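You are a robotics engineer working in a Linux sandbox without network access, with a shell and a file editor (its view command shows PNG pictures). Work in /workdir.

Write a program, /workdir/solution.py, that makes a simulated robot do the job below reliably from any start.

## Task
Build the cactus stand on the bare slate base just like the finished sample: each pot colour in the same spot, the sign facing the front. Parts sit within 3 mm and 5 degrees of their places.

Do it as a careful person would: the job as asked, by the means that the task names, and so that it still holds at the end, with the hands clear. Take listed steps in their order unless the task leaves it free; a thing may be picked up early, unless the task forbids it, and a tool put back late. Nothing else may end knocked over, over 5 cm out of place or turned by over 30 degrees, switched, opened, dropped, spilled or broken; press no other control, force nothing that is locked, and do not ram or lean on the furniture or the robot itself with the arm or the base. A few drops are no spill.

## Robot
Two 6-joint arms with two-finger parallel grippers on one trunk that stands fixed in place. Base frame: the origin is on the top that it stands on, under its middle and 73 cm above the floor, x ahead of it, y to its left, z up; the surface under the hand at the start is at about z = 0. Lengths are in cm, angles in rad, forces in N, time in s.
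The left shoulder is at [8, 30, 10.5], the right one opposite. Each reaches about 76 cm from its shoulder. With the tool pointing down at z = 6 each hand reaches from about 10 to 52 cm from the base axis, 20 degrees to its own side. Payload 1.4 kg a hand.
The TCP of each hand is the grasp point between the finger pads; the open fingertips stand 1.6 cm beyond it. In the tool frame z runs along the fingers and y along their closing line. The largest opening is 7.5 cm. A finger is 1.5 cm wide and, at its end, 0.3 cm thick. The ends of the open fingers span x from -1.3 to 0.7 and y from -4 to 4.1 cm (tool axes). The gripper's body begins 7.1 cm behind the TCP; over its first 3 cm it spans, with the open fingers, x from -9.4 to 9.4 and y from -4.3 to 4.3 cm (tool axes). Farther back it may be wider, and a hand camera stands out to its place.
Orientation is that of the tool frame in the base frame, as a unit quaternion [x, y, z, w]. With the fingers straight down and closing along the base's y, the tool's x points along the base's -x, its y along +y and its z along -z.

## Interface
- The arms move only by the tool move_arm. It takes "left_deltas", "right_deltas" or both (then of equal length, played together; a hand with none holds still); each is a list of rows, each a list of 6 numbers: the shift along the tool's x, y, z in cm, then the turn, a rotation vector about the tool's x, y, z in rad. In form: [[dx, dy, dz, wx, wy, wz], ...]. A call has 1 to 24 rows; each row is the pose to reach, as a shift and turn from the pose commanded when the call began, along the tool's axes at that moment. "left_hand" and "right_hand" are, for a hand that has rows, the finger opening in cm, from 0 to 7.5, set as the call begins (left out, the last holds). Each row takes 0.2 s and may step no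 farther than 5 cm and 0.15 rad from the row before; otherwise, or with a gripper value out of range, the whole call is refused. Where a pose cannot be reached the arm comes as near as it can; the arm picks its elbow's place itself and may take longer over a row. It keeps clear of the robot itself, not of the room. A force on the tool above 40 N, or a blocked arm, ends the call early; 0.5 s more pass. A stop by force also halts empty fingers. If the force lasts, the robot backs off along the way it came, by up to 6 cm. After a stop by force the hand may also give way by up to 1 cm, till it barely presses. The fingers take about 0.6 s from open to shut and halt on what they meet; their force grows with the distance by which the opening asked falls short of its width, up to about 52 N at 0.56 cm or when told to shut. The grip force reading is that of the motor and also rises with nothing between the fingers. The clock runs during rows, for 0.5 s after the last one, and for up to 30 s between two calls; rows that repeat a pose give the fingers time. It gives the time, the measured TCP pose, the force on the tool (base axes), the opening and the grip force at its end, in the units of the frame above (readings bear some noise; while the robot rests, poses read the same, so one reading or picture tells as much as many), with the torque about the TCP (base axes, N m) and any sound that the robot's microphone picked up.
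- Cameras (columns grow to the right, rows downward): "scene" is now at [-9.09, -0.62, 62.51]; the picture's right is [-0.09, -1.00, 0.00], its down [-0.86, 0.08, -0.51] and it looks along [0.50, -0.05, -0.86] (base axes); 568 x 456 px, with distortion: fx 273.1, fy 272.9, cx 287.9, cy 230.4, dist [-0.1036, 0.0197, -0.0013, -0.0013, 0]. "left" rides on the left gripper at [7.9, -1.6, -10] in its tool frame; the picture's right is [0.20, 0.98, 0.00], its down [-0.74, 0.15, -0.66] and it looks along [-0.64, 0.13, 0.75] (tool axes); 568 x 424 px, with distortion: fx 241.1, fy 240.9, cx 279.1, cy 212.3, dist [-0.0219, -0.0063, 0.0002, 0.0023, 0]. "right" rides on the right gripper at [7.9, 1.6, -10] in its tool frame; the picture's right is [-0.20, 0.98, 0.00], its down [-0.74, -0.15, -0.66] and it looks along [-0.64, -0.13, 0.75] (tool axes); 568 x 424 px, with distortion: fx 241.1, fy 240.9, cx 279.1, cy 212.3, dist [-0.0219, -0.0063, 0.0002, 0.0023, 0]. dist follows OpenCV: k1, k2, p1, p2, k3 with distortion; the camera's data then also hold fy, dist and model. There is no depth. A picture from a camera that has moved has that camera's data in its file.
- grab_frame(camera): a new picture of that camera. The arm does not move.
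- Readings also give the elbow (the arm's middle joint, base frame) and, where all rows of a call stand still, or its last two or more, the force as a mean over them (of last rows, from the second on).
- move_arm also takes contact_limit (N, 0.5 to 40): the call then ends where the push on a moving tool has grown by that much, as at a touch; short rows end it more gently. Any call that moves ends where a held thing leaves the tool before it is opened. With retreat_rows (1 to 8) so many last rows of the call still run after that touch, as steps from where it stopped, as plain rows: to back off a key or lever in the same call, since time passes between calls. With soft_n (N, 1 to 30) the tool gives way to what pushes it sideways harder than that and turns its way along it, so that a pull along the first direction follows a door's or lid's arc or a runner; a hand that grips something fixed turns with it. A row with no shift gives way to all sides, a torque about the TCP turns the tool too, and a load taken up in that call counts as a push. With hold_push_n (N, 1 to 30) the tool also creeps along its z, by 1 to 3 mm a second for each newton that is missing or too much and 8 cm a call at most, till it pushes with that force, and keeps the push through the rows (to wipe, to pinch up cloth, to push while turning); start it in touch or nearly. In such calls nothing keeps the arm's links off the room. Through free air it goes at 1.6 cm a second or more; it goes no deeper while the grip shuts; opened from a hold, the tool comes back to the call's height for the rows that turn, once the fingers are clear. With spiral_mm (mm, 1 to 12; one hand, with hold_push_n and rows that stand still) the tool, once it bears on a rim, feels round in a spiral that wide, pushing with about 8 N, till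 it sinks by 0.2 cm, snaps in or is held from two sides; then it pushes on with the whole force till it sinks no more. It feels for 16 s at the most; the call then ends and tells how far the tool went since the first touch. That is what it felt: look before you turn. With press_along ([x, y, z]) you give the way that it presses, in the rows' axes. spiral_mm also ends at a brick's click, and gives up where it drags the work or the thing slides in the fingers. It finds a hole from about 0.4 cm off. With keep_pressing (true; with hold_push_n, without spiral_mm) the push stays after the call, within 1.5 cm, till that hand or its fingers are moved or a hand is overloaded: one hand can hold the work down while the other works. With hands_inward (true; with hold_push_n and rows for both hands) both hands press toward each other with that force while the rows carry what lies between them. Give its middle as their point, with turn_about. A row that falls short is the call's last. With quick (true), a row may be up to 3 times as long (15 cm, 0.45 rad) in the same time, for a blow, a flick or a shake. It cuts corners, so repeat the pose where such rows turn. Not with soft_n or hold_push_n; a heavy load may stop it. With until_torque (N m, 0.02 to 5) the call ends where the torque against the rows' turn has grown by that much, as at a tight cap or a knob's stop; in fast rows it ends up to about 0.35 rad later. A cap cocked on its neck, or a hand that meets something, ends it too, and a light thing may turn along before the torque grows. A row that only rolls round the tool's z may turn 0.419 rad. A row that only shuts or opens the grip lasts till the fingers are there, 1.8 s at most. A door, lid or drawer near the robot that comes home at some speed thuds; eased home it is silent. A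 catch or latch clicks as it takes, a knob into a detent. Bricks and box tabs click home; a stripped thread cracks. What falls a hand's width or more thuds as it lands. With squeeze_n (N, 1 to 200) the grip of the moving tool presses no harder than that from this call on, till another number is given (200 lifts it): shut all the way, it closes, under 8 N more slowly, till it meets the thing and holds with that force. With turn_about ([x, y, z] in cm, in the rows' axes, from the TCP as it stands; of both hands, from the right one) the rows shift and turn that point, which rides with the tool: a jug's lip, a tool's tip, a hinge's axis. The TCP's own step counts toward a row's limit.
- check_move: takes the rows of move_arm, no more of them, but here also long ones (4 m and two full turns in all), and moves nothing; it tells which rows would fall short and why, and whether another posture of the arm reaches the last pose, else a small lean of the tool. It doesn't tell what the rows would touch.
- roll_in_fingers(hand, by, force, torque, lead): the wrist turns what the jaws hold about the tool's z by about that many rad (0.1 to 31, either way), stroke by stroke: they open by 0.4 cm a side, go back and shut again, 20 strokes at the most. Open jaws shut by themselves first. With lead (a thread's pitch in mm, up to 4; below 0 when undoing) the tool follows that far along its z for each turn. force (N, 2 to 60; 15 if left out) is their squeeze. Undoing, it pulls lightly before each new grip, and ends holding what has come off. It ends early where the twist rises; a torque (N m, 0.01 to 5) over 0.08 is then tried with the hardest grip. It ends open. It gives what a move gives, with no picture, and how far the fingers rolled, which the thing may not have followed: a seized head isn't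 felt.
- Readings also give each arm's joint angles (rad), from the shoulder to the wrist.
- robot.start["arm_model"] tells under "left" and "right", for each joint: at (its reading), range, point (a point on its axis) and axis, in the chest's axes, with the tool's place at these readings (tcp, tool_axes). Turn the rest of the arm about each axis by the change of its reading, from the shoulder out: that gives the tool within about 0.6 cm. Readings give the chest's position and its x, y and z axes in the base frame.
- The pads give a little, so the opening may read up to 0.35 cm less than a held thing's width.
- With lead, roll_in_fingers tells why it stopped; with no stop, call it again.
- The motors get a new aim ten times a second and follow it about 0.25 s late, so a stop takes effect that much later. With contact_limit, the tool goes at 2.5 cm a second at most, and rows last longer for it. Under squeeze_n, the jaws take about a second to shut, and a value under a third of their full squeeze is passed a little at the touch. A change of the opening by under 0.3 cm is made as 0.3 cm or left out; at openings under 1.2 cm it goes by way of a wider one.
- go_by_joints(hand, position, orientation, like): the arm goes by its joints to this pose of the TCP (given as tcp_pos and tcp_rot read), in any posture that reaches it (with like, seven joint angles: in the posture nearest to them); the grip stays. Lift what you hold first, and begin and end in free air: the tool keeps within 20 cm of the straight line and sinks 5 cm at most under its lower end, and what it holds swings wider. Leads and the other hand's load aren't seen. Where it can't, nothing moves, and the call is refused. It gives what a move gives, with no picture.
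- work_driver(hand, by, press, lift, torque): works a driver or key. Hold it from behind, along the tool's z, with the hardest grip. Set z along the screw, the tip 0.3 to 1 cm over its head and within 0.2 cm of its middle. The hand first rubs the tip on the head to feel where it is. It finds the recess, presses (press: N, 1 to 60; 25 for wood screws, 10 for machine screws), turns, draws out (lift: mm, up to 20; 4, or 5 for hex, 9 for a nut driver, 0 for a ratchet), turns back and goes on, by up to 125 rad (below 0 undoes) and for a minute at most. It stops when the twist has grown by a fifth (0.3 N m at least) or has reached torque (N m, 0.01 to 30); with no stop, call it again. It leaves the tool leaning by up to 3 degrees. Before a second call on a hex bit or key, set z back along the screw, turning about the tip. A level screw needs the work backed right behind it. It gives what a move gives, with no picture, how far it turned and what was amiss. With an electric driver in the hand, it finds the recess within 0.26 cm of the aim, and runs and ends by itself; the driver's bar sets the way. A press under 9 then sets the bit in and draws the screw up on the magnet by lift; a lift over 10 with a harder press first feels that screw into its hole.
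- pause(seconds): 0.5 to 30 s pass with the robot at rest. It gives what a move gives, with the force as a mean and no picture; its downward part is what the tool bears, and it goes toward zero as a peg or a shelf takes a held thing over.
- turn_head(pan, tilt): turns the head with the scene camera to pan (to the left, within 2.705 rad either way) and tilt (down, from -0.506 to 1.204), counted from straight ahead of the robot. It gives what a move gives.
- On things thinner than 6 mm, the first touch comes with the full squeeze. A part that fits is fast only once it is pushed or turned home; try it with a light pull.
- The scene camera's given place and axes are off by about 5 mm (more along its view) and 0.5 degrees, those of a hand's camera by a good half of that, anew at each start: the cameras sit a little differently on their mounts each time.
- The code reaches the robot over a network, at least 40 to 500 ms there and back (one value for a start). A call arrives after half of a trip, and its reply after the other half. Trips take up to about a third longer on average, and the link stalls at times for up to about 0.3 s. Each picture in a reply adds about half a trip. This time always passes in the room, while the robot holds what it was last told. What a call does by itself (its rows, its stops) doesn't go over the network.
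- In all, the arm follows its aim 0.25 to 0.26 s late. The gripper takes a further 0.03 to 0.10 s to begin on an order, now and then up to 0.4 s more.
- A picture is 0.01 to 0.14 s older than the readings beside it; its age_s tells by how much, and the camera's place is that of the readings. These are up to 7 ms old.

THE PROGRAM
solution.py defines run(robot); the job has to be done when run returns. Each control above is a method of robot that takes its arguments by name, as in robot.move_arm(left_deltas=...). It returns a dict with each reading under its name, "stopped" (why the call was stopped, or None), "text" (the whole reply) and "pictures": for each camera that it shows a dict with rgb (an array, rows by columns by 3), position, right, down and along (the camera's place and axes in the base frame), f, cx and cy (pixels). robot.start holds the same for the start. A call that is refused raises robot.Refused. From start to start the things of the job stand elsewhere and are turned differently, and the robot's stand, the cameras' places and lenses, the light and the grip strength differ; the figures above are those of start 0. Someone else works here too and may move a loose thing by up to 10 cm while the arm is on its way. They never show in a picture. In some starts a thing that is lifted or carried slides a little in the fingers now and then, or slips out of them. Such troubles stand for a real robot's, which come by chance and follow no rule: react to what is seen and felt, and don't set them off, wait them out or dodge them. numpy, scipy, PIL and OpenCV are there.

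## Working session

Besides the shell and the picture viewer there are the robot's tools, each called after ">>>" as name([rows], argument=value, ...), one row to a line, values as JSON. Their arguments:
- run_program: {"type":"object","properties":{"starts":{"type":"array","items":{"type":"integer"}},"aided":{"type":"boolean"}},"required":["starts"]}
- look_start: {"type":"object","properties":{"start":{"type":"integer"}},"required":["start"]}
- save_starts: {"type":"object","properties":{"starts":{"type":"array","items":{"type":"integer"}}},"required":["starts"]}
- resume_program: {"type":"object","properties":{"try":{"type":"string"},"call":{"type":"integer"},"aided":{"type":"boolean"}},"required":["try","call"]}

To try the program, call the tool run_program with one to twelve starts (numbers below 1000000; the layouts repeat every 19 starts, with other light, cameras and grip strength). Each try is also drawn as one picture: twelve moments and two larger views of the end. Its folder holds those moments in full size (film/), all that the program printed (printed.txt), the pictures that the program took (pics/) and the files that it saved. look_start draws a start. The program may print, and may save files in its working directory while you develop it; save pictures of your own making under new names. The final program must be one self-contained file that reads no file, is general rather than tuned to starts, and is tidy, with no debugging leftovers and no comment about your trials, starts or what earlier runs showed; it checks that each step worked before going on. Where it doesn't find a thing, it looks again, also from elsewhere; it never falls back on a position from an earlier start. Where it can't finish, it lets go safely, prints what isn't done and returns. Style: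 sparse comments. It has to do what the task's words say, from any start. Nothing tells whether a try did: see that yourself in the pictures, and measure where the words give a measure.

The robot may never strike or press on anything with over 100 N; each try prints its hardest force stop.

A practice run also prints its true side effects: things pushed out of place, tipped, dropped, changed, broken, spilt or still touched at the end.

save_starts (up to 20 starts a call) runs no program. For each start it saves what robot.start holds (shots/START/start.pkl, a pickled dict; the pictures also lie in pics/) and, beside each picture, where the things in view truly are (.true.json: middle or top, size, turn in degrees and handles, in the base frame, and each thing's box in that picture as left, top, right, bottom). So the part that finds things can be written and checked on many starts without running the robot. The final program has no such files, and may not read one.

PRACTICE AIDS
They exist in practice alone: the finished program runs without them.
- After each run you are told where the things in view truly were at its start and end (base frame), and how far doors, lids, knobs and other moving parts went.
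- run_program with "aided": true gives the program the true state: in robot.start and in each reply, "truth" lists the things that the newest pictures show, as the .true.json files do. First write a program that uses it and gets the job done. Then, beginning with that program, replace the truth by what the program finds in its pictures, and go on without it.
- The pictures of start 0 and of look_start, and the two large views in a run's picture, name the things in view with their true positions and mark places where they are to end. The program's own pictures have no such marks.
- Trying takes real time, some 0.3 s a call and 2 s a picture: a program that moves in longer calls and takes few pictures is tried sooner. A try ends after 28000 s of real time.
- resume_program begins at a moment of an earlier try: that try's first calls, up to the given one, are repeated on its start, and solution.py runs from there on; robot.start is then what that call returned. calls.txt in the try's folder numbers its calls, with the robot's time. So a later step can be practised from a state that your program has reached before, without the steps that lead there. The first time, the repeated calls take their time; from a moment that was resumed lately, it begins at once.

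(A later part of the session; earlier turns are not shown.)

```bash
cd /workdir; cat src/c_visionz.py src/d_arm.py src/e_room.py
```

```text
# ---------------------------------------------------------------- finding things on the table

LIGHT, WARMTH, GREENNESS, REDNESS = (0.3, 0.4, 0.3), (1, 0, -1), (-0.5, 1, -0.5), (1, -1, 0)


def probes(hue, contrast, points, *ways, signed=True):
    """Pairs of places, the first of which has that much more of a hue than the second."""
    return [(hue, contrast, signed, np.array(p, float), np.add(p, way)) for p in points for way in ways]


def border(hue, contrast, x, y, z, width, signed=True):
    out = []
    for s in (1, -1):
        across, along = np.linspace(0.7 - y, y - 0.7, int(y / 1.2) + 1), np.linspace(0.7 - x, x - 0.7, int(x / 1.5) + 2)
        out += probes(hue, contrast, [(s * (x - width), v, z) for v in across], (2 * s * width, 0, 0), signed=signed)
        out += probes(hue, contrast, [(u, s * (y - width), z) for u in along], (0, 2 * s * width, 0), signed=signed)
    return out


def stand_pattern(panels=(), levels=()):
    """A base with panels on these sides and boards on these levels."""
    out = 2 * probes(WARMTH, 0.25, [(-5.67, y, BASE_TOP) for y in (-3, -1.5, 0, 1.5, 3)], 1.1 * EX)
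    slots = [(x, s * SLOT_Y, BASE_TOP) for x in (-2.3, -0.4, 1.6, 3.5) for s in (1, -1) if s not in panels]
    out += probes(LIGHT, -0.3, slots, 0.9 * EY, -0.9 * EY)
    out += [p for p in border(WARMTH, 0.25, 6.3, 7.5, BASE_TOP, 0.9, False) if not levels or p[3][0] < -3]
    for k, s in itertools.product(levels, (1, -1)):
        x, z = STEP_X[k] + SLOT_X, STEP_Z[k] + BASE_TOP + BOARD_TOP
        out += probes(GREENNESS, 0.15, [(x + u, s * 6.4, z) for u in (-1, 1)], s * EY)
        out += probes(GREENNESS, 0.15, [(x - 1, s * y, z) for y in (0.5, 4.4)], -2.2 * EX)
        out += probes(GREENNESS, 0.1, [(x + 1, s * 4.4, z)], EX)
    return out


def board_pattern():
    pockets = probes(GREENNESS, -0.12, [(0, y, BOARD_TOP) for y in (POCKET_Y, -POCKET_Y)], 1.6 * EY, -1.6 * EY)
    return pockets + border(GREENNESS, 0.15, 1.5, 6.8, BOARD_TOP, 0.45)


def rack_pattern():
    out = border(REDNESS, 0.2, 4.6, 4.6, RACK_TOP, 0.6)
    for (x, z), s in itertools.product(zip(STEP_X[:2], STEP_Z), (1, -1)):
        out += 2 * probes(LIGHT, 0.2, [(x, s * RACK_Y, RACK_TOP + z + 0.4)], -2 * s * EY)
    return out


def holder_pattern():
    out = probes(REDNESS, 0.25, [(-0.9, y, 0.85) for y in np.linspace(-7, 7, 8)], -1.4 * EX)
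    out += probes(REDNESS, 0.1, [(-0.9, y, 0.85) for y in np.linspace(-4, 4, 6)], (0.7, 0, 1.1))
    for s in (1, -1):
        out += probes(REDNESS, 0.25, [(x, s * 7.3, 0.85) for x in (-0.6, 0, 0.6)], s * EY)
        out += probes(REDNESS, 0.25, [(0, s * y, 3.0) for y in (3, 6)], 1.2 * EX)
    return out + probes(LIGHT, -0.2, [(-0.2, 0, 1.7)], 3.7 * EY, -3.7 * EY)


class Chart:
    """A picture laid flat on level planes, so that a pattern can be tried at every place at once."""
    CELL, EDGE = 0.25, 44

    def __init__(self, view, x=(3, 66), y=(-50, 40)):
        self.view, self.log = view, np.log(cv2.GaussianBlur(view.rgb, (0, 0), 0.5) + 12)
        axes = [np.arange(low / self.CELL - self.EDGE, high / self.CELL + self.EDGE) * self.CELL for low, high in (x, y)]
        self.grid, self.levels = np.stack(np.meshgrid(*axes, [0.0], indexing="ij"), -1)[:, :, 0], {}

    def level(self, z, hue=None):
        if (z, hue) not in self.levels:
            if hue is None:
                uv = self.view.project(self.grid + z * EZ)
                self.levels[z, hue] = self.view.sample(uv, self.log) * self.view.inside(uv, 0)[..., None]
            else:
                self.levels[z, hue] = self.level(z) @ np.float32(hue)
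        return self.levels[z, hue]

    def at(self, p, hue=None):
        i, j = np.round(p[:2] / self.CELL).astype(int) + self.EDGE
        level = self.level(round(p[2], 1), hue)
        return level[i:i + len(level) - 2 * self.EDGE, j:j + level.shape[1] - 2 * self.EDGE]

    def peaks(self, score, yaw, apart, least):
        score = cv2.GaussianBlur(score, (0, 0), 0.7)
        top = np.argwhere((score == ndimage.maximum_filter(score, int(2 * apart / self.CELL))) & (score > least))
        found = [(score[i, j], flat_pose(*self.grid[i + self.EDGE, j + self.EDGE, :2], yaw[i, j])) for i, j in top]
        return sorted(found, key=lambda f: -f[0])

    def find(self, pattern, span, least):
        """Likely poses of a pattern that is turned by up to span degrees, with their scores, the best first."""
        yaws, scores = np.arange(-span, span + 1, 3) * DEG, []
        for yaw in yaws:
            R, score = rot(EZ * yaw), 0
            for hue, contrast, signed, p, q in pattern:
                d = (self.at(R @ p, hue) - self.at(R @ q, hue)) * np.float32(1 / contrast)
                score = score + np.tanh(d if signed else np.abs(d))
            scores.append(score / len(pattern))
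        return self.peaks(np.max(scores, 0), yaws[np.argmax(scores, 0)], 1.5, least)

    def find_pots(self, least):
        """Discs with a green middle that stand out from the bare table or mat all round."""
        def differ(a, b):
            hues = np.float32([LIGHT, WARMTH, GREENNESS]).T * np.float32([0.6, 0.7, 2])
            return np.sort(np.linalg.norm((a - b) @ hues, axis=-1), 0)

        rim, near, far = (np.array([self.at(p) for p in circle(0, 0, z, r, 12)])
                          for z, r in ((1.8, 0.75), (1.5, 1.8), (1.5, 2.8)))
        plant = (self.at(2.2 * EZ) + self.at(2.6 * EZ)) / 2
        green = np.tanh(np.sort((plant - rim) @ np.float32(GREENNESS), 0)[3] / 0.1)
        edged = np.tanh(differ(rim, near)[2] / 0.25)
        tinted = np.tanh(np.abs(near @ np.float32(WARMTH)).mean(0) / 0.3)
        busy = np.tanh(differ(near, far)[:8].mean(0) / 0.1)
        score = (green + edged + 1.2 * tinted - 0.8 * busy) / 3
        return self.peaks(score, np.zeros_like(score), 1.6, least)


def pot_tint(view, pot):
    """The colour of a pot's near wall, as numbers that lie close together for pots of one colour."""
    eye = inv(pot.in_camera(view))[:3, 3]
    P = [(r * np.cos(a), r * np.sin(a), z) for a in np.arctan2(eye[1], eye[0]) + np.linspace(-0.7, 0.7, 7)
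         for r, z in ((0.8, 0.8), (0.83, 1.0), (1.0, 1.5), (1.0, 1.65))]
    colour = np.log(view.sample(view.project(apply(pot.in_room(view), P))) + 12)
    return np.median(colour @ np.array([LIGHT, WARMTH, REDNESS]).T, 0) * [0.7, 0.7, 1]


def planted(view, pot):
    """How much greener a pot's middle is than its soil."""
    def redness(P):
        return np.median(np.log(view.sample(view.project(apply(pot.in_room(view), P))) + 12) @ REDNESS)

    eye = inv(pot.in_camera(view))[:3, 3]
    near = np.arctan2(eye[1], eye[0]) + np.linspace(-1.2, 1.2, 7)
    soil = np.c_[0.72 * np.cos(near), 0.72 * np.sin(near), np.full(7, POT_TOP - 0.1)]
    return redness(soil) - redness(circle(0, 0, 2.3, 0.15, 6))


# ---------------------------------------------------------------- an arm

JOINTS = [0, 1, 3, 4, 5, 6]
FRICTION = np.array([0.007, 0.017, 0.015, 0.011, 0.012, 0.011])
SCATTER = np.array([0.0025, 0.003, 0.004, 0.003, 0.0025, 0.0025])
STIFFNESS = np.array([8000, 8000, 8000, 1000, 1000, 1000])
PLAY = np.array([0.18, 0.05, 0.02, 0.02, 0.1, 0.065]) * DEG
# What the motors don't read: joint offsets, sag under gravity, the tool's seat and the foot's seat.
USUAL = np.r_[np.zeros(6), np.array([0, 0.2, -0.15, 1.6, 2.8, -1]) * DEG, 0.24, 0, -0.1, np.zeros(9)]
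UNUSUAL = np.r_[np.array([1, 1, 1, 3, 3, 3, 0.01, 0.5, 0.5, 1.5, 1.5, 1]) * DEG, [0.08] * 3, [0.4 * DEG] * 3,
                0.6, 0.6, 0.08, 0.002, 0.002, 0.015]


class Trouble(Exception):
    pass


class Stopped(Trouble):
    pass


class Arm:
    def __init__(self, robot, name):
        self.robot, self.name, self.side = robot, name, 1 if name == "right" else -1
        start = robot.start
        model = start["arm_model"][name]
        chest = pose(start["chest position"], frame(*start["chest axes"]))
        self.zero, self.limits = np.array(model["at"])[JOINTS], np.array(model["range"])[JOINTS]
        self.points = apply(chest, np.array(model["point"])[JOINTS])
        self.axes = unit(np.array(model["axis"])[JOINTS]) @ chest[:3, :3].T
        self.home = chest @ pose(model["tcp"], frame(*model["tool_axes"]))
        self.errors, self.friction, self.play = USUAL.copy(), FRICTION.copy(), np.zeros(6)
        self.read(start)
        self.mount = inv(self.told) @ View(start["pictures"][name]).told
        self.aim, self.aim_known = self.motor.copy(), False
        self.lens = View(start["pictures"][name])
        self.lens.rgb = None
        self.opening, self.load, self.taken = self.width, None, None

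    def read(self, reply):
        get = {key[len(self.name) + 1:]: value for key, value in reply.items() if key.startswith(self.name)}
        self.told = pose(get["tcp_pos"], Rotation.from_quat(get["tcp_rot"]).as_matrix())
        self.width, self.force = get["gripper_width"], np.array(get["contact_force"], float)
        q = np.array(get["joint angles"])[JOINTS]
        T, J = self.jacobian(q)
        w = np.array([0.05, 0.05, 0.05, 1, 1, 1])
        J, e = J * w[:, None], self.miss(T, self.told) * w
        self.motor = q + np.linalg.solve(J.T @ J + np.eye(6), J.T @ e)
        self.torque = np.array(get["wrist_torque"])  #DEBUG

    @property
    def q(self):
        """The joints' angles, which trail the motors' by their play."""
        return self.motor - PLAY * self.play

    # kinematics

    def chain(self, q):
        R, p = np.eye(3), np.zeros(3)
        axes, points = np.empty((6, 3)), np.empty((6, 3))
        for i in range(6):
            axes[i], points[i] = R @ self.axes[i], R @ self.points[i] + p
            R = R @ rot(self.axes[i] * (q[i] - self.zero[i]))
            p = points[i] - R @ self.points[i]
        return pose(p, R) @ self.home, axes, points

    def jacobian(self, q):
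        T, axes, points = self.chain(q)
        return T, np.vstack([np.cross(axes, T[:3, 3] - points).T, axes.T])

    @staticmethod
    def miss(T, goal):
        return np.r_[goal[:3, 3] - T[:3, 3], rotvec(goal[:3, :3] @ T[:3, :3].T)]

    def tool_at(self, q, errors=None):
        """Where the tool truly is at these joint angles."""
        errors = self.errors if errors is None else errors
        T, axes, points = self.chain(q)
        lever = np.zeros(6)
        for mass, at, last in ((0.5, points[2], 2), (0.5, points[3], 3), (1.0, T[:3, 3] - 10 * T[:3, 2], 6)):
            d = at - points[:last]
            lever[:last] += mass * (d[:, 0] * axes[:last, 1] - d[:, 1] * axes[:last, 0]) / 30
        T = self.chain(q + errors[:6] + errors[6:12] * lever)[0]
        return pose(errors[18:21], rot(errors[21:])) @ nudge(T, errors[12:18])

    @property
    def tool(self):
        return self.tool_at(self.q)

    def solve(self, goal, q=None, margin=0.035):
        """Joint angles that put the tool at goal, and by how much (cm) they miss it."""
        if q is None:
            away = goal[:3, 3] - 14 * goal[:3, 2] - self.points[0]
            turn = np.arctan2(away[1], away[0])
            roll = wrap(turn - np.arctan2(-goal[0, 1], goal[1, 1]))
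            q = np.array([self.side * turn, 0.1, 1.7, 1.1, 1.57, self.side * roll])
        low, high = self.limits[:, 0] + margin, self.limits[:, 1] - margin
        q, w = np.clip(q, low, high), np.array([1, 1, 1, 8, 8, 8])
        for _ in range(25):
            J, e = self.jacobian(q)[1] * w[:, None], self.miss(self.tool_at(q), goal) * w
            step = np.linalg.solve(J.T @ J + 0.2 * np.eye(6), J.T @ e)
            J = J * ~((q <= low) & (step < 0) | (q >= high) & (step > 0))
            step = np.linalg.solve(J.T @ J + 0.2 * np.eye(6), J.T @ e)
            q = np.clip(q + step * min(1, 0.4 / (np.abs(step).max() + 1e-9)), low, high)
            if np.abs(step).max() < 3e-4:
                break
        return q, np.linalg.norm(e)

    # motion

    def jump(self, q):
        T = self.chain(q)[0]
        self.read(self.robot.go_by_joints(hand=self.name, position=T[:3, 3].tolist(),
                                          orientation=Rotation.from_matrix(T[:3, :3]).as_quat().tolist(),
                                          like=np.insert(q, 2, 0.0).tolist()))
        self.aim, self.aim_known = q.copy(), True

    def send(self, aims, opening=None, check=False, **options):
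        """Gives the motors these aims, a row each."""
        if not self.aim_known:
            with contextlib.suppress(self.robot.Refused):
                self.jump(self.motor)
        rows = [self.aim]
        for q in aims:
            step = gap(self.chain(rows[-1])[0], self.chain(q)[0])
            parts = 1 + int(max(np.linalg.norm(step[:3]) / 4.3, np.linalg.norm(step[3:]) / 0.125))
            rows += list(np.linspace(rows[-1], q, parts + 1)[1:])
        if opening is not None:
            self.opening = options[self.name + "_hand"] = float(opening)
        for k in range(1, len(rows), 24):
            part, origin, motor = rows[k:k + 24], self.chain(self.aim)[0], self.motor
            deltas = {self.name + "_deltas": [gap(origin, self.chain(q)[0]).tolist() for q in part]}
            if check and "would fall short" in self.robot.check_move(**deltas)["text"]:
                note("SHORT", self, text=self.robot.last["text"][:200], first=part[0], last=part[-1])  #DEBUG
                raise Trouble(f"the {self.name} arm would fall short")
            reply = self.robot.move_arm(**deltas, **options)
            self.read(reply)
            for q in part[:-1] + [None]:
                moved = self.motor if q is None else np.clip(motor, q - self.friction, q + self.friction)
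                self.play, motor = np.clip(self.play + (moved - motor) / PLAY, -1, 1), moved
            self.aim = part[-1].copy()
            if reply["stopped"] or "out of reach" in reply["text"] or np.abs(self.aim - self.motor).max() > 0.25:
                note("STOP", self, text=str(reply["stopped"]) + str([l for l in reply["text"].split("\n") if "reach" in l]), lag=self.aim - self.motor)  #DEBUG
                self.aim, self.aim_known = self.motor.copy(), False
                raise Stopped(f"the {self.name} arm stopped: {reply['stopped'] or 'it fell short'}")

    def follow(self, path, opening=None):
        """Takes the joints along a path, leading each by its play and friction."""
        at, motor, aims = self.q, self.motor, []
        for q in path:
            way = np.sign(q - at) * (np.abs(q - at) > 0.0015)
            at, motor = np.where(way, q, at), np.where(way, q + way * PLAY, motor)
            aims.append(np.clip(motor + way * self.friction, self.limits[:, 0] + 0.008, self.limits[:, 1] - 0.008))
        self.send(aims, opening, check=True)

    def line(self, goal, start=None, q=None, pace=1.5):
        """Joint path that takes the tool straight to goal and eases in; None if it is out of reach."""
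        start, q = self.tool if start is None else start, self.q if q is None else q
        d = gap(start, goal)
        n = 2 + int(max(np.linalg.norm(d[:3]), np.linalg.norm(d[3:]) * 20) / pace)
        path = []
        for s in 1 - (1 - np.arange(1, n + 1) / n) ** 1.5:
            q, off = self.solve(nudge(start, s * d), q)
            if off > 0.25:
                return None
            path.append(q)
        return path

    def glide(self, goal, pace=1.5, opening=None):
        path = self.line(goal, pace=pace)
        if path is None:
            raise Trouble(f"the {self.name} hand can't reach there")
        self.follow(path, opening)

    def error(self, goal, where):
        """The shift and turn that would bring the tool to goal, at the pose where and along its axes."""
        return gap(where, goal @ inv(self.tool) @ where)

    def correct(self, error, where, tolerance):
        """One small step, by those joints that do more good than their jerks do harm."""
        _, axes, points = self.chain(self.q)
        R = where[:3, :3]
        J = np.hstack([np.cross(axes, where[:3, 3] - points) @ R, axes @ R]).T / tolerance[:, None]
        e, noise = error / tolerance, (J ** 2).sum(0) * SCATTER ** 2
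        best = (np.inf, None)
        for used in itertools.product((False, True), repeat=6):
            used, step = np.array(used), np.zeros(6)
            if used.any():
                A = J[:, used]
                step[used] = np.linalg.solve(A.T @ A + 2500 * np.eye(used.sum()), A.T @ e)
                free = np.clip(self.q + step, self.limits[:, 0] + 0.02, self.limits[:, 1] - 0.02) - self.q
                step = np.where(used, free, 0)
                best = min(best, (((e - J @ step) ** 2).sum() + noise[used].sum(), step), key=lambda b: b[0])
        self.step(best[1])

    def step(self, step):
        way, before, idle = np.sign(step), self.motor, 0.6 * (self.aim - self.motor)
        step = step + PLAY * (way - self.play) * np.abs(way)
        self.send([before + np.where(way, step + way * self.friction, np.clip(idle, -self.friction / 2, self.friction / 2))])
        lag = (self.aim - self.motor) * way
        learn = np.where((self.motor - before) * way > 0.0015, 0.15, 0.5) * np.abs(way)
        self.friction = np.clip(self.friction + learn * (lag - self.friction), 0.6 * FRICTION, 1.6 * FRICTION)
        STEPS.append((self.name, step, self.motor - before, self.aim - before, idle))  #DEBUG

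    def settle(self, goal, where, tolerance, steps=8):
        """Brings the tool to goal within tolerance (cm and degrees, at the pose where)."""
        tolerance = np.array(tolerance, float) * [1, 1, 1, DEG, DEG, DEG]
        for k in range(steps + 1):
            error = self.error(goal, where)
            size = np.abs(error / tolerance).max()
            if size < 1 + 0.08 * k or k == steps:
                note("settle", self, k=k, e=error * [1, 1, 1, 57, 57, 57])  #DEBUG
                return size
            self.correct(error, where, tolerance)

    def levers(self, point):
        """How far a point that rides with the tool rises for a radian of each joint."""
        _, axes, points = self.chain(self.q)
        return np.cross(axes, point - points)[:, 2]

    def bearing(self, point, force):
        """What the motors' aims must add to press that point straight down with a force."""
        levers = self.levers(point)
        return -levers * force / STIFFNESS - np.sign(levers[1]) * self.friction * np.eye(6)[1]

    def grip(self, opening, **options):
        self.send([self.motor] * (3 if opening else 8), opening, **options)

    def picture(self):
        view = View(self.robot.grab_frame(camera=self.name)["pictures"][self.name])
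        view.T = self.tool @ self.mount
        return view

    def fingers(self):
        return Body(gripper_shape(self.side, round(self.width, 2)), inv(self.mount), rides=True)

    def as_body(self):
        """The hand and forearm where they are now, as something to keep clear of and to see past."""
        T = self.tool
        S = copy.copy(gripper_shape(self.side, round(self.width, 2)))
        balls = arm_points(self, self.q, self.width, None)
        balls = balls[(balls[:, 3] > 1) | (np.arange(len(balls)) % 7 == 0)]
        P = apply(inv(T), balls[:, :3])
        S.blocks = np.c_[P, P, np.maximum(balls[:, 3], 1.0)]
        S.radius = np.linalg.norm(P - S.centre, axis=1).max() + 4
        return Body(S, T)


# ---------------------------------------------------------------- keeping clear of things

OVERHEAD = 7.0
FOOT = ConvexHull(np.vstack([rectangle((-3.6, 3.6), (-10, 10), 0), circle(0, 0, 6.4, 3.6, 8)])).equations


@functools.lru_cache(64)
def hand_points(side, opening):
    """Points that cover the hand, in the tool's frame, each with a radius."""
    fingers, body = Shape((1, 1, 1)), Shape((1, 1, 1))
    fingers.solids = gripper_shape(side, opening).solids[:4]
    body.box((-9.2, 0.7), (-4.2, 4.2), (-8.3, -6.9))
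    body.box((-9, -7), (-2.5, 2.5), (-10.4, -8.3))
    wrist = [(-4.4, 0, z, 3.3) for z in (-11, -13.5, -16)]
    camera = [(8.4, 1.8 * side, -11.2, 2.1)] + [(x, 0.2 * side * x, -11.5, 1.8) for x in (0, 2, 4, 6)]
    return np.vstack([np.pad(fingers.skin(0.7), ((0, 0), (0, 1))),
                      np.pad(body.skin(0.9), ((0, 0), (0, 1)), constant_values=0.2), wrist, camera])


@functools.lru_cache(64)
def load_points(shape):
    return shape.skin(0.6)


def post_shape(radius, height):
    S = block_shape((-radius, radius), (-radius, radius), (0, height))
    S.blocks = np.array([[0, 0, 0, 0, 0, max(height - radius, 0), radius]], float)
    return S


def distance(points, bodies):
    """Least distance from balls (x, y, z, radius) to the bodies' blocks."""
    least = 6.0
    for b in bodies:
        P = (points[:, :3] - b.T[:3, 3]) @ b.T[:3, :3]
        near = np.linalg.norm(P - b.shape.centre, axis=1) - points[:, 3] < b.shape.radius + least
        if near.any():
            B, P = b.shape.blocks, P[near, None]
            out = np.maximum(B[:, :3] - P, P - B[:, 3:6])
            d = np.linalg.norm(np.maximum(out, 0), axis=2) + np.minimum(out.max(2), 0)
            least = min(least, (d - B[:, 6] - points[near, 3:]).min())
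    return least


def arm_points(arm, q, opening, load):
    """Balls that cover the hand, the forearm and a load (shape, pose in the tool's frame)."""
    T, joints = arm.tool_at(q), arm.chain(q)[2]
    balls = hand_points(arm.side, round(opening, 1))
    if load is not None:
        balls = np.vstack([balls, np.pad(apply(load[1], load_points(load[0])), ((0, 0), (0, 1)))])
    links = np.vstack([np.linspace(joints[2], joints[3], 8), (joints[3] + joints[4]) / 2, joints[4]])
    return np.vstack([np.c_[apply(T, balls[:, :3]), balls[:, 3]], np.c_[links, np.full(len(links), 4.0)]])


def own_room(arm, q, opening):
    """Room to the zones round its leaning pole, its upper arm and its feet that the robot keeps a hand out of."""
    balls = hand_points(arm.side, round(opening, 1))
    T, _, joints = arm.chain(q)
    P, upper = apply(T, balls[:, :3]), joints[2] - joints[1]
    along = np.clip((P - joints[1]) @ upper / (upper @ upper), 0, 1)
    foot = (np.c_[P[:, 0], np.abs(P[:, 1]), P[:, 2]] - np.abs(joints[0]) * [1, 1, 0]) @ FOOT[:, :3].T + FOOT[:, 3]
    return (np.min([np.hypot(P[:, 0] + 0.145 * P[:, 2], P[:, 1]) - 5.4,
                    np.linalg.norm(P - joints[1] - along[:, None] * upper, axis=1) - 4.85,
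                    foot.max(1) - 2.0], 0) - balls[:, 3]).min()


def clearance(arm, q, bodies, opening, load=None, floor=0.0):
    balls = arm_points(arm, q, opening, load)
    return min(distance(balls, bodies), (balls[:, 2] - balls[:, 3]).min() - floor, 3 * own_room(arm, q, opening))


def resample(arm, corners, step, turn):
    """Joint path through corners in steps of about so many cm or rad, slow at both ends."""
    path = np.vstack([corners[:1]] + [np.linspace(a, b, 9)[1:] for a, b in zip(corners, corners[1:])])
    poses = [arm.chain(q)[0] for q in path]
    gaps = np.array([gap(a, b) for a, b in zip(poses, poses[1:])])
    length = np.maximum(np.linalg.norm(gaps[:, :3], axis=1) / step, np.linalg.norm(gaps[:, 3:], axis=1) / turn)
    length = np.r_[0, np.cumsum(length + 1e-6)]
    n = int(length[-1]) + 3
    pace = np.minimum(1, np.minimum(np.arange(1, n + 1) / 2, np.arange(n, 0, -1) / 3))
    at = np.cumsum(pace) / pace.sum() * length[-1]
    return np.array([np.interp(at, length, path[:, j]) for j in range(6)]).T


def route(arm, start, goal, bodies, opening, load, margin):
    """Corners of a joint path from start to goal that keeps the margin, over the top if need be."""
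    def room(q):
        return clearance(arm, q, bodies, opening, load)

    def lowest(q):
        balls = arm_points(arm, q, opening, load)
        return (balls[:, 2] - balls[:, 3]).min()

    def climb(q, height, back):
        T, out = arm.tool_at(q), [q]
        rise = height - T[2, 3]
        for s in np.linspace(0, 1, 2 + int(rise / 4))[1:] if rise > 0.5 else ():
            way = EZ - back * (T[:3, 2] - T[2, 2] * EZ)
            out.append(arm.solve(shifted(T, s * rise * way), out[-1])[0])
        return out

    ends = [(arm.tool_at(q)[:3, 3], room(q), lowest(q)) for q in (start, goal)]
    top = max(end[0][2] for end in ends)
    best = (-9, None)
    for height in [0, top, top + 3] + [h for h in (9, 12, 15, 18, 21, 24, 28, 32) if h > top + 4]:
        for back in (0, 0.7, -0.8) if height else (0,):
            corners = climb(start, height, back) + climb(goal, height, back)[::-1]
            worst = 9
            for q in resample(arm, corners, 1.2, 0.08):
                at = arm.tool_at(q)[:3, 3]
                need = min([margin] + [0.7 * free - 0.1 + 0.1 * np.linalg.norm(at - p) for p, free, _ in ends])
                high = min([OVERHEAD] + [low - 1 + 0.7 * np.linalg.norm((at - p)[:2]) for p, _, low in ends])
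                worst = min(worst, room(q) - need, lowest(q) - high)
                if worst < best[0]:
                    break
            if worst >= 0:
                return corners
            best = max(best, (worst, corners), key=lambda b: b[0])
    return best[1] if best[0] > -0.5 * margin else None
```

```bash
cd /workdir; cat src/f_calib.py src/g_note.py src/h_bench.py src/i_survey.py
```

```text
# ---------------------------------------------------------------- calibration

def looking_at(arm, target, axes, span, below=20 * DEG):
    """Tool pose whose camera has the target at that span, below the fingers."""
    ray = axes @ arm.mount[:3, :3] @ np.array([0, -np.sin(below), np.cos(below)])
    return pose(target - span * ray - axes @ arm.mount[:3, 3], axes)


def seat_camera(arm, views):
    """Finds where the camera sits, from how it shows the fingers."""
    found = []
    for view in views:
        fingers = arm.fingers()
        if search(view, [fingers], (), spread(0.3, 0.05), False, 0.7, 2, 14) > 0.5:
            found.append(fingers.T[:3, 3])
    if found:
        arm.mount = inv(pose(np.median(found, 0), arm.mount[:3, :3].T))


class Calibration:
    """Fits an arm's errors to where its camera was seen to be over the base."""
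    NOISE = np.diag(np.r_[[0.04] * 3, [0.12 * DEG] * 3] ** 2)

    def __init__(self, arm, base):
        self.arm, self.base, self.shots, self.H = arm, base.copy(), [], np.diag(1 / UNUSUAL ** 2)

    def slopes(self, q):
        T, *near = [inv(self.base) @ self.arm.tool_at(q, self.arm.errors + d) @ self.arm.mount
                    for d in np.eye(25, 24, -1) * 1e-5]
        return T, np.array([gap(T, N) for N in near]).T / 1e-5

    def doubt(self, q):
        J = self.slopes(q)[1]
        return J @ np.linalg.solve(self.H, J.T) + self.NOISE

    def choose(self, candidates, count):
        slopes, H, chosen = [self.slopes(q)[1] for q in candidates], self.H.copy(), []
        W = np.linalg.inv(self.NOISE)
        for _ in range(min(count, len(candidates))):
            gain = [-np.inf if k in chosen else np.linalg.slogdet(H + J.T @ W @ J)[1] for k, J in enumerate(slopes)]
            chosen.append(int(np.argmax(gain)))
            H += slopes[chosen[-1]].T @ W @ slopes[chosen[-1]]
        return [candidates[k] for k in chosen]

    def add(self, camera, cov):
        self.shots.append((self.arm.q, camera, np.linalg.inv(cov + self.NOISE)))
        for again in (0, 1, 1):
            self.H, pull, self.misfits = np.diag(1 / UNUSUAL ** 2), (USUAL - self.arm.errors) / UNUSUAL ** 2, []
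            for q, seen, W in self.shots:
                T, J = self.slopes(q)
                e = gap(T, seen)
                self.misfits.append(np.sqrt(e @ W @ e))
                W = W / (1 + (self.misfits[-1] / 8) ** 2 * again)
                self.H, pull = self.H + J.T @ W @ J, pull + J.T @ W @ e
            self.arm.errors = self.arm.errors + np.linalg.solve(self.H, pull)


#DEBUG>
import pickle, time
np.set_printoptions(precision=2, suppress=True, linewidth=200)
LOG = []; STEPS = []; OUT = open('log.txt', 'w')
def note(tag, arm=None, view=None, bodies=(), **kw):
    rec = dict(tag=tag, kw=kw, arm=arm and arm.name)
    if arm is not None:
        rec.update(q=arm.q.copy(), aim=arm.aim.copy(), tool=arm.tool, mount=arm.mount.copy(), width=arm.width, play=arm.play.copy(), errors=arm.errors.copy(), force=arm.force, torque=arm.torque, motor=arm.motor.copy())
    if view is not None:
        rec.update(rgb=view.rgb.astype(np.uint8), cam=(view.f, view.c, view.dist, view.told, view.T.copy()),
                   bodies=[(b.name, b.T.copy(), b.rides, b.seen, b.shown) for b in bodies], load=arm and arm.load and (arm.load.name, arm.load.T.copy()))
    LOG.append(rec)
    def f(v):
        try: return np.array2string(np.asarray(v, float).round(2), separator=',').replace(' ', '')
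        except Exception: return str(v)
    print(len(LOG) - 1, tag, arm.name[0] if arm else '', *[f'{k}={f(v)}' for k, v in kw.items()], file=OUT, flush=True)
def dump():
    pickle.dump(LOG, open('log.pkl', 'wb')); pickle.dump(STEPS, open('steps.pkl', 'wb'))
#<DEBUG


# ---------------------------------------------------------------- the bench: what is where, and getting about

class Bench:
    def __init__(self, robot):
        self.robot = robot
        self.arms = self.left, self.right = Arm(robot, "left"), Arm(robot, "right")
        self.things, self.built, self.calibrated = {}, {}, []
        self.furniture = [Body(post_shape(2.3, 70), pose(R=rot(-0.145 * EY))), Body(post_shape(4.5, 5), pose())]
        self.furniture += [Body(post_shape(4.5, 16), flat_pose(*arm.points[0, :2], 0)) for arm in self.arms]

    @property
    def base(self):
        return self.things["base"]

    def loose(self, shape):
        return [b for b in self.things.values() if b.shape is shape and b not in self.built.values()]

    def obstacles(self, *skip):
        return self.furniture + [b for b in self.things.values() if b not in skip]

    def other(self, arm):
        return self.arms[arm is self.left]

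    def travel(self, arm, goal, margin=1.5, opening=None, alone=True):
        """Goes to joint angles around everything known; if alone, the other arm is parked first."""
        if alone:
            self.park(self.other(arm))
        load = arm.load and (arm.load.shape, arm.mount @ arm.load.T)
        bodies = self.obstacles() + [self.other(arm).as_body()]
        corners = route(arm, arm.q, goal, bodies, max(arm.width, opening or 0), load, margin)
        if corners is None:
            raise Trouble(f"no free way for the {arm.name} hand")
        arm.follow(resample(arm, corners, *((2.5, 0.09) if load else (3.5, 0.11))), opening)

    def vantage(self, arm, subjects, spans, hiders=(), margin=2.5):
        """Joint angles at which the camera, with open fingers, tells most about where the subjects are."""
        partner = self.other(arm).as_body()
        fingers = Body(gripper_shape(arm.side, 7.5), inv(arm.mount), rides=True)
        scene = list(dict.fromkeys([fingers, partner, *subjects, *hiders, *self.things.values()]))
        centre = np.mean([apply(b.T, b.shape.centre) for b in subjects], 0)
        away, view, best = centre - arm.points[0], copy.copy(arm.lens), (np.inf, None)
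        for turn, lean, span in itertools.product(range(-100, 101, 20), (15, 30, 45), spans):
            axes = tool_axes(np.arctan2(away[1], away[0]) + turn * DEG, lean * DEG)
            q, off = arm.solve(looking_at(arm, centre, axes, span, 16 * DEG), margin=0.08)
            if off > 3 or clearance(arm, q, self.obstacles(), 7.5, floor=3) < margin \
                    or clearance(arm, q, [partner], 7.5) < 5:
                continue
            view.T, cost = arm.tool_at(q) @ arm.mount, 0.002 * np.abs(q - arm.q).max()
            for b in subjects:
                e = outline(view, b, scene, 0.5)
                J = edge_slopes(view, b, e)[0] * (np.minimum(e["size"] / 3, 1.5) * np.where(e["kind"] == CREASE, 0.2, 1))[:, None] ** 0.5
                doubt = np.diag(np.linalg.inv(J.T @ J + spread(1, 10)))
                cost += np.sqrt(doubt[:3].sum() + 16 * doubt[3:].sum() * (b.shape is not POT))
            best = min(best, (cost, q), key=lambda b: b[0])
        return best[1]

    @staticmethod
    def rest(arm):
        return np.array([-0.85, -0.35, 1.75, 1.45, 1.57, 0.0])

    def park(self, arm):
        if np.abs(arm.q - self.rest(arm)).max() > 0.2:
            self.travel(arm, self.rest(arm), 2.0, alone=False)

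    def clear_view(self):
        for arm in self.arms:
            back = arm.solve(pose(arm.points[0] * [1, 1, 0] + [22, 0, 15], tool_axes(0, 5 * DEG)), arm.q)[0]
            arm.follow(resample(arm, [arm.q, back, self.rest(arm)], 3.5, 0.11))

    def calibrate(self, arm):
        base = self.things["base"]
        cal, centre = Calibration(arm, base.T), apply(base.T, BASE_TOP * EZ)
        away = centre - arm.points[0]
        heading, candidates = np.arctan2(away[1], away[0]), []
        for turn, lean, bend, span in itertools.product((0, -45, 45, -95, 95), (-10, 10, 30), (5, 25, 40), (19, 25)):
            axes = rot(EZ * heading) @ rot(-EY * bend * DEG) @ tool_axes(turn * DEG, lean * DEG)
            goal = looking_at(arm, centre, axes, span)
            if goal[2, 3] > 7:
                q, off = arm.solve(goal, margin=0.1)
                if off < 0.1 and clearance(arm, q, self.obstacles(), 7.5, floor=2.5) > 3:
                    candidates.append(q)
        plan, views = cal.choose(candidates, 8), []
        while plan:
            q = plan.pop(int(np.argmin([np.abs(q - arm.q).max() for q in plan])))
            self.travel(arm, q, 3.0, 7.5)
            view = arm.picture()
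            if not views:
                seat_camera(arm, [view])
                view.T = arm.tool @ arm.mount
            views.append(view)
            info = np.linalg.inv(cal.doubt(arm.q) * 1.5 + np.linalg.inv(spread(0.1, 0.3)))
            others = [arm.fingers()] + [b for b in self.things.values() if b is not base]
            score = search(view, [base], others, info, True, 0.85, 12, 24 if len(cal.shots) > 2 else 48)
            if score > 0.7:
                cal.add(inv(base.T) @ view.T, view.cov)
            note("calibrate", arm, view, [base], score=score, misfits=cal.shots and cal.misfits)
        if len(cal.shots) < 4:
            raise Trouble("the base isn't where it was seen")
        self.calibrated.append(arm)


# ---------------------------------------------------------------- finding the parts and reading the sample

POT_PLACES = [("pot", level, side) for level in (2, 1, 0) for side in (1, -1)]
PLACES = [("panel", 1), ("panel", -1), ("board", 0), ("board", 1), ("board", 2)] + POT_PLACES + [("sign",)]


def pocket(stand, place):
    _, level, side = place
    return nudge(stand, [SLOT_X + STEP_X[level], side * POCKET_Y, BASE_TOP + STEP_Z[level] + BOARD_TOP - POCKET, 0, 0, 0])


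def apart(A, B):
    return np.linalg.norm(A[:2, 3] - B[:2, 3])


class Survey(Bench):
    def __init__(self, robot):
        super().__init__(robot)
        self.count, self.wanted, self.empty = 0, {}, []

    def add(self, name, shape, T):
        if shape in (PANEL, BOARD, POT):
            self.count += 1
            name = f"{name} {self.count}"
        body = self.things[name] = Body(shape, T, name=name)
        return body

    def due(self, what):
        return [place for place in PLACES if place[0] == what and place not in self.built]

    def overviews(self):
        """Pictures of the table from more and more places."""
        for arm in self.arms:
            self.park(arm)
        for pan, tilt in ((-0.15, 0.95), (-0.45, 0.85), (0.2, 1.05)):
            self.robot.turn_head(pan=pan, tilt=tilt)
            yield View(self.robot.grab_frame(camera="scene")["pictures"]["scene"]), []
        for arm, turn in itertools.product(self.calibrated, (0, 40, 75)):
            axes = tool_axes(arm.side * turn * DEG, 30 * DEG)
            self.travel(arm, arm.solve(pose(arm.points[0] * [1, 1, 0] + 22 * rot(EZ * arm.side * turn * DEG)[:, 0] + 27 * EZ, axes))[0], 2.5, 7.5)
            yield arm.picture(), [arm.fingers()]

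    @staticmethod
    def covered(view, point, bodies):
        return not view.inside(view.project(point), 8) or hidden(view, apply(inv(view.T), [point]), bodies)[0]

    def chart_fixtures(self, chart):
        if "rack" not in self.things:
            for _, T in chart.find(rack_pattern(), 40, 0.58)[:1]:
                self.add("rack", RACK, T)
                self.furniture.append(Body(POSTER, nudge(T, [7.5, 13.8, 0, 0, 0.3, 0])))
                for y in (RACK_Y, -RACK_Y):
                    self.add("panel", PANEL, nudge(T, [0, y, RACK_TOP, 0, 0, 0]))
        if "holder" not in self.things:
            for _, T in chart.find(holder_pattern(), 40, 0.62)[:1]:
                self.add("holder", HOLDER, T)
                self.add("sign", SIGN, shifted(T, HOLDER_FLOOR * EZ))

    def chart_base(self, chart):
        panels, levels = ([place[1] for place in self.built if place[0] == what] for what in ("panel", "board"))
        for score, T in chart.find(stand_pattern(panels, levels), 60, 0.45 if self.built else 0.68):
            if "base" not in self.things:
                self.add("base", BASE, T)
            elif apart(T, self.base.T) > 13 or "sample" in self.things and apart(T, self.things["sample"].T) < 6:
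                continue
            elif apart(T, self.base.T) > 1.5 or abs(yaw_of(inv(T) @ self.base.T)) > 6 * DEG:
                shift = T @ inv(self.base.T)
                for b in [self.base, *self.built.values()]:
                    b.T = shift @ b.T
            else:
                return
            if not self.built:
                search(chart.view, [self.base], (), spread([0.3, 0.3, 0.01], [0.01, 0.01, 2]), False, 0.6, 0)
                self.base.info = None
            return

    def chart_loose(self, view, hiders, name, shape, found, count):
        """Takes the best finds as the loose parts of a kind; what was known of one that hasn't moved is kept."""
        hiders = hiders + [arm.as_body() for arm in self.arms if not hiders]
        old = self.loose(shape)
        kept = [b for b in old if self.covered(view, b.T[:3, 3] + EZ, hiders + [o for o in self.things.values() if o not in old])]
        for b in old:
            if b not in kept:
                del self.things[b.name]
        for _, T in found:
            top = T[:3, 3] + (POT_TOP if shape is POT else BOARD_TOP) * EZ
            if len(kept) < count and not self.covered(view, top, hiders + list(self.things.values())) \
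                    and distance(np.r_[T[:3, 3], 0.8][None], self.obstacles()) > 0 \
                    and all(s is not shape or apart(T, E) > 1.5 for s, E in self.empty):
                same = [b for b in old if b not in kept and apart(b.T, T) < 1.5 and
                        (shape is POT or abs(np.sin(yaw_of(inv(T) @ b.T))) < 0.15)]
                kept.append(same[0] if same else self.add(name, shape, T))
                self.things[kept[-1].name] = kept[-1]

    def chart_sample(self, chart):
        known = [b for b in self.things.values() if b.shape not in (SAMPLE, POT)]
        for _, T in chart.find(stand_pattern((1, -1), (0, 1, 2)), 60, 0.42):
            if distance(np.c_[apply(T, circle(0, 0, 0.5, 4, 8)), np.ones(8)], known) > 0:
                if "sample" not in self.things or apart(T, self.things["sample"].T) > 2:
                    self.add("sample", SAMPLE, T)
                return

    def survey(self, *needs):
        """Looks over the table until the needed things are there: names, or shapes that places are due for."""
        for view, hiders in self.overviews():
            chart, boards = Chart(view), len(self.due("board")) - self.holding(BOARD)
            self.chart_fixtures(chart)
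            self.chart_base(chart)
            found = chart.find(board_pattern(), 90, 0.42)
            self.chart_loose(view, hiders, "board", BOARD, [f for f in found if f[0] > 0.49], boards)
            self.chart_sample(chart)
            self.chart_loose(view, hiders, "board", BOARD, found, boards)
            pots = len(self.due("pot")) - self.holding(POT)
            self.chart_loose(view, hiders, "pot", POT, chart.find_pots(0.45), pots and pots + 3)
            note("survey", None, view, [b for b in self.things.values()], things=[(b.name, *b.T[:2, 3].round(1).tolist(), round(yaw_of(b.T) / DEG)) for b in self.things.values()])  #DEBUG
            missing = [name for name in needs if name not in self.things]
            missing += ["a board"] * (len(self.loose(BOARD)) < boards) + ["a pot"] * (len(self.loose(POT)) < pots)
            if not missing:
                return
        raise Trouble(f"{' and '.join(missing)} can't be found")

    def holding(self, shape):
        return sum(bool(arm.load) and arm.load.shape is shape for arm in self.arms)

    def nearest_arms(self, T):
        return sorted(self.arms, key=lambda arm: np.linalg.norm(T[:2, 3] - arm.points[0, :2]))

    def face(self, stand, skip=0):
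        """Puts a hand's camera before a stand, and gives that arm."""
        found = []
        for arm, turn, lean, span in itertools.product(self.calibrated, (0, 15, -15, 30, -30), (30, 22, 38), (26, 31)):
            axes = tool_axes(yaw_of(stand) + turn * DEG, lean * DEG)
            q, off = arm.solve(looking_at(arm, apply(stand, 7.5 * EZ), axes, span, 22 * DEG), margin=0.08)
            if off < 1 and clearance(arm, q, self.obstacles(), 7.5, floor=4) > 3:
                found.append((abs(turn) / 15 + abs(lean - 30) / 8 + span / 4 + abs(q[0]), arm, q))
        if not found:
            raise Trouble("no hand can look at the stand from the front")
        _, arm, q = sorted(found, key=lambda f: f[0])[min(3 * skip, len(found) - 1)]
        self.travel(arm, q, 2.5, 7.5)
        return arm

    def read_sample(self):
        """Notes which colour of pot stands in each place."""
        for attempt in range(4):
            sample = self.things["sample"]
            arm = self.face(sample.T, attempt)
            view, before = arm.picture(), sample.T
            score = search(view, [sample], [arm.fingers()], spread([1, 1, 0.3], [0.7, 0.7, 3.5]), False, 0.8, 8, 32)
            sample.info = None
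            pots = [Body(POT, pocket(sample.T, place), name="pot") for place in POT_PLACES]
            tints = np.array([pot_tint(view, pot) for pot in pots])
            note("sample", arm, view, [sample] + pots, score=score, d=gap(before, sample.T), tints=tints)  #DEBUG
            if score > 0.6 and pdist(tints).min() > 0.2:
                self.wanted = dict(zip(POT_PLACES, tints))
                return
            sample.T = before
            self.survey("sample")
        raise Trouble("the sample can't be read")

    def inspect_pots(self):
        """Looks closely at what may be pots, for their colours, until there are enough."""
        for _ in range(12):
            known = [b for b in self.loose(POT) if b.tint is not None]
            pending = [b for b in self.loose(POT) if b.tint is None]
            if len(known) >= len(self.due("pot")) - self.holding(POT):
                for b in pending:
                    del self.things[b.name]
                return
            if not pending:
                self.survey()
                continue
            group = [b for b in pending[:6 - len(known)] if apart(b.T, pending[0].T) < 11] or pending[:1]
            for arm in self.nearest_arms(pending[0].T):
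                q = self.vantage(arm, group, (20, 25))
                if q is not None:
                    self.travel(arm, q, 2.0, 7.5)
                    self.inspect(arm, pending)
                    break
            if pending[0].tint is None:
                self.empty.append((POT, self.things.pop(pending[0].name).T))
        raise Trouble("not all pots can be found")

    def inspect(self, arm, pots):
        view = arm.picture()
        for pot in pots:
            before, others = pot.T, [arm.fingers()] + [b for b in self.things.values() if b is not pot]
            near = np.linalg.norm(pot.in_camera(view)[:3, 3]) < 33
            if near and len(outline(view, pot, others, 0.5)["P"]) > 0.85 * len(POT.points(inv(pot.in_camera(view))[:3, 3])[0]):
                score = search(view, [pot], others, spread([0.6, 0.6, 0.1], [0.1, 0.1, 0.01]), False, 0.8, 4, 20)
                note("inspect " + pot.name, arm, view, [pot], score=score, d=gap(before, pot.T)[:3], tint=pot_tint(view, pot))  #DEBUG
                pot.info = None
                if score > 0.68 and all(apart(pot.T, b.T) > 1.8 for b in self.loose(POT) if b.tint is not None):
                    pot.tint = pot_tint(view, pot)
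                else:
                    pot.T = before

    def pot_for(self, place):
        """The loose pot that matches the sample's pot in that place."""
        self.inspect_pots()
        places, pots = self.due("pot"), self.loose(POT)
        rows, columns = linear_sum_assignment(cdist([self.wanted[p] for p in places], [b.tint for b in pots]) ** 2)
        return pots[columns[list(rows).index(places.index(place))]]
```

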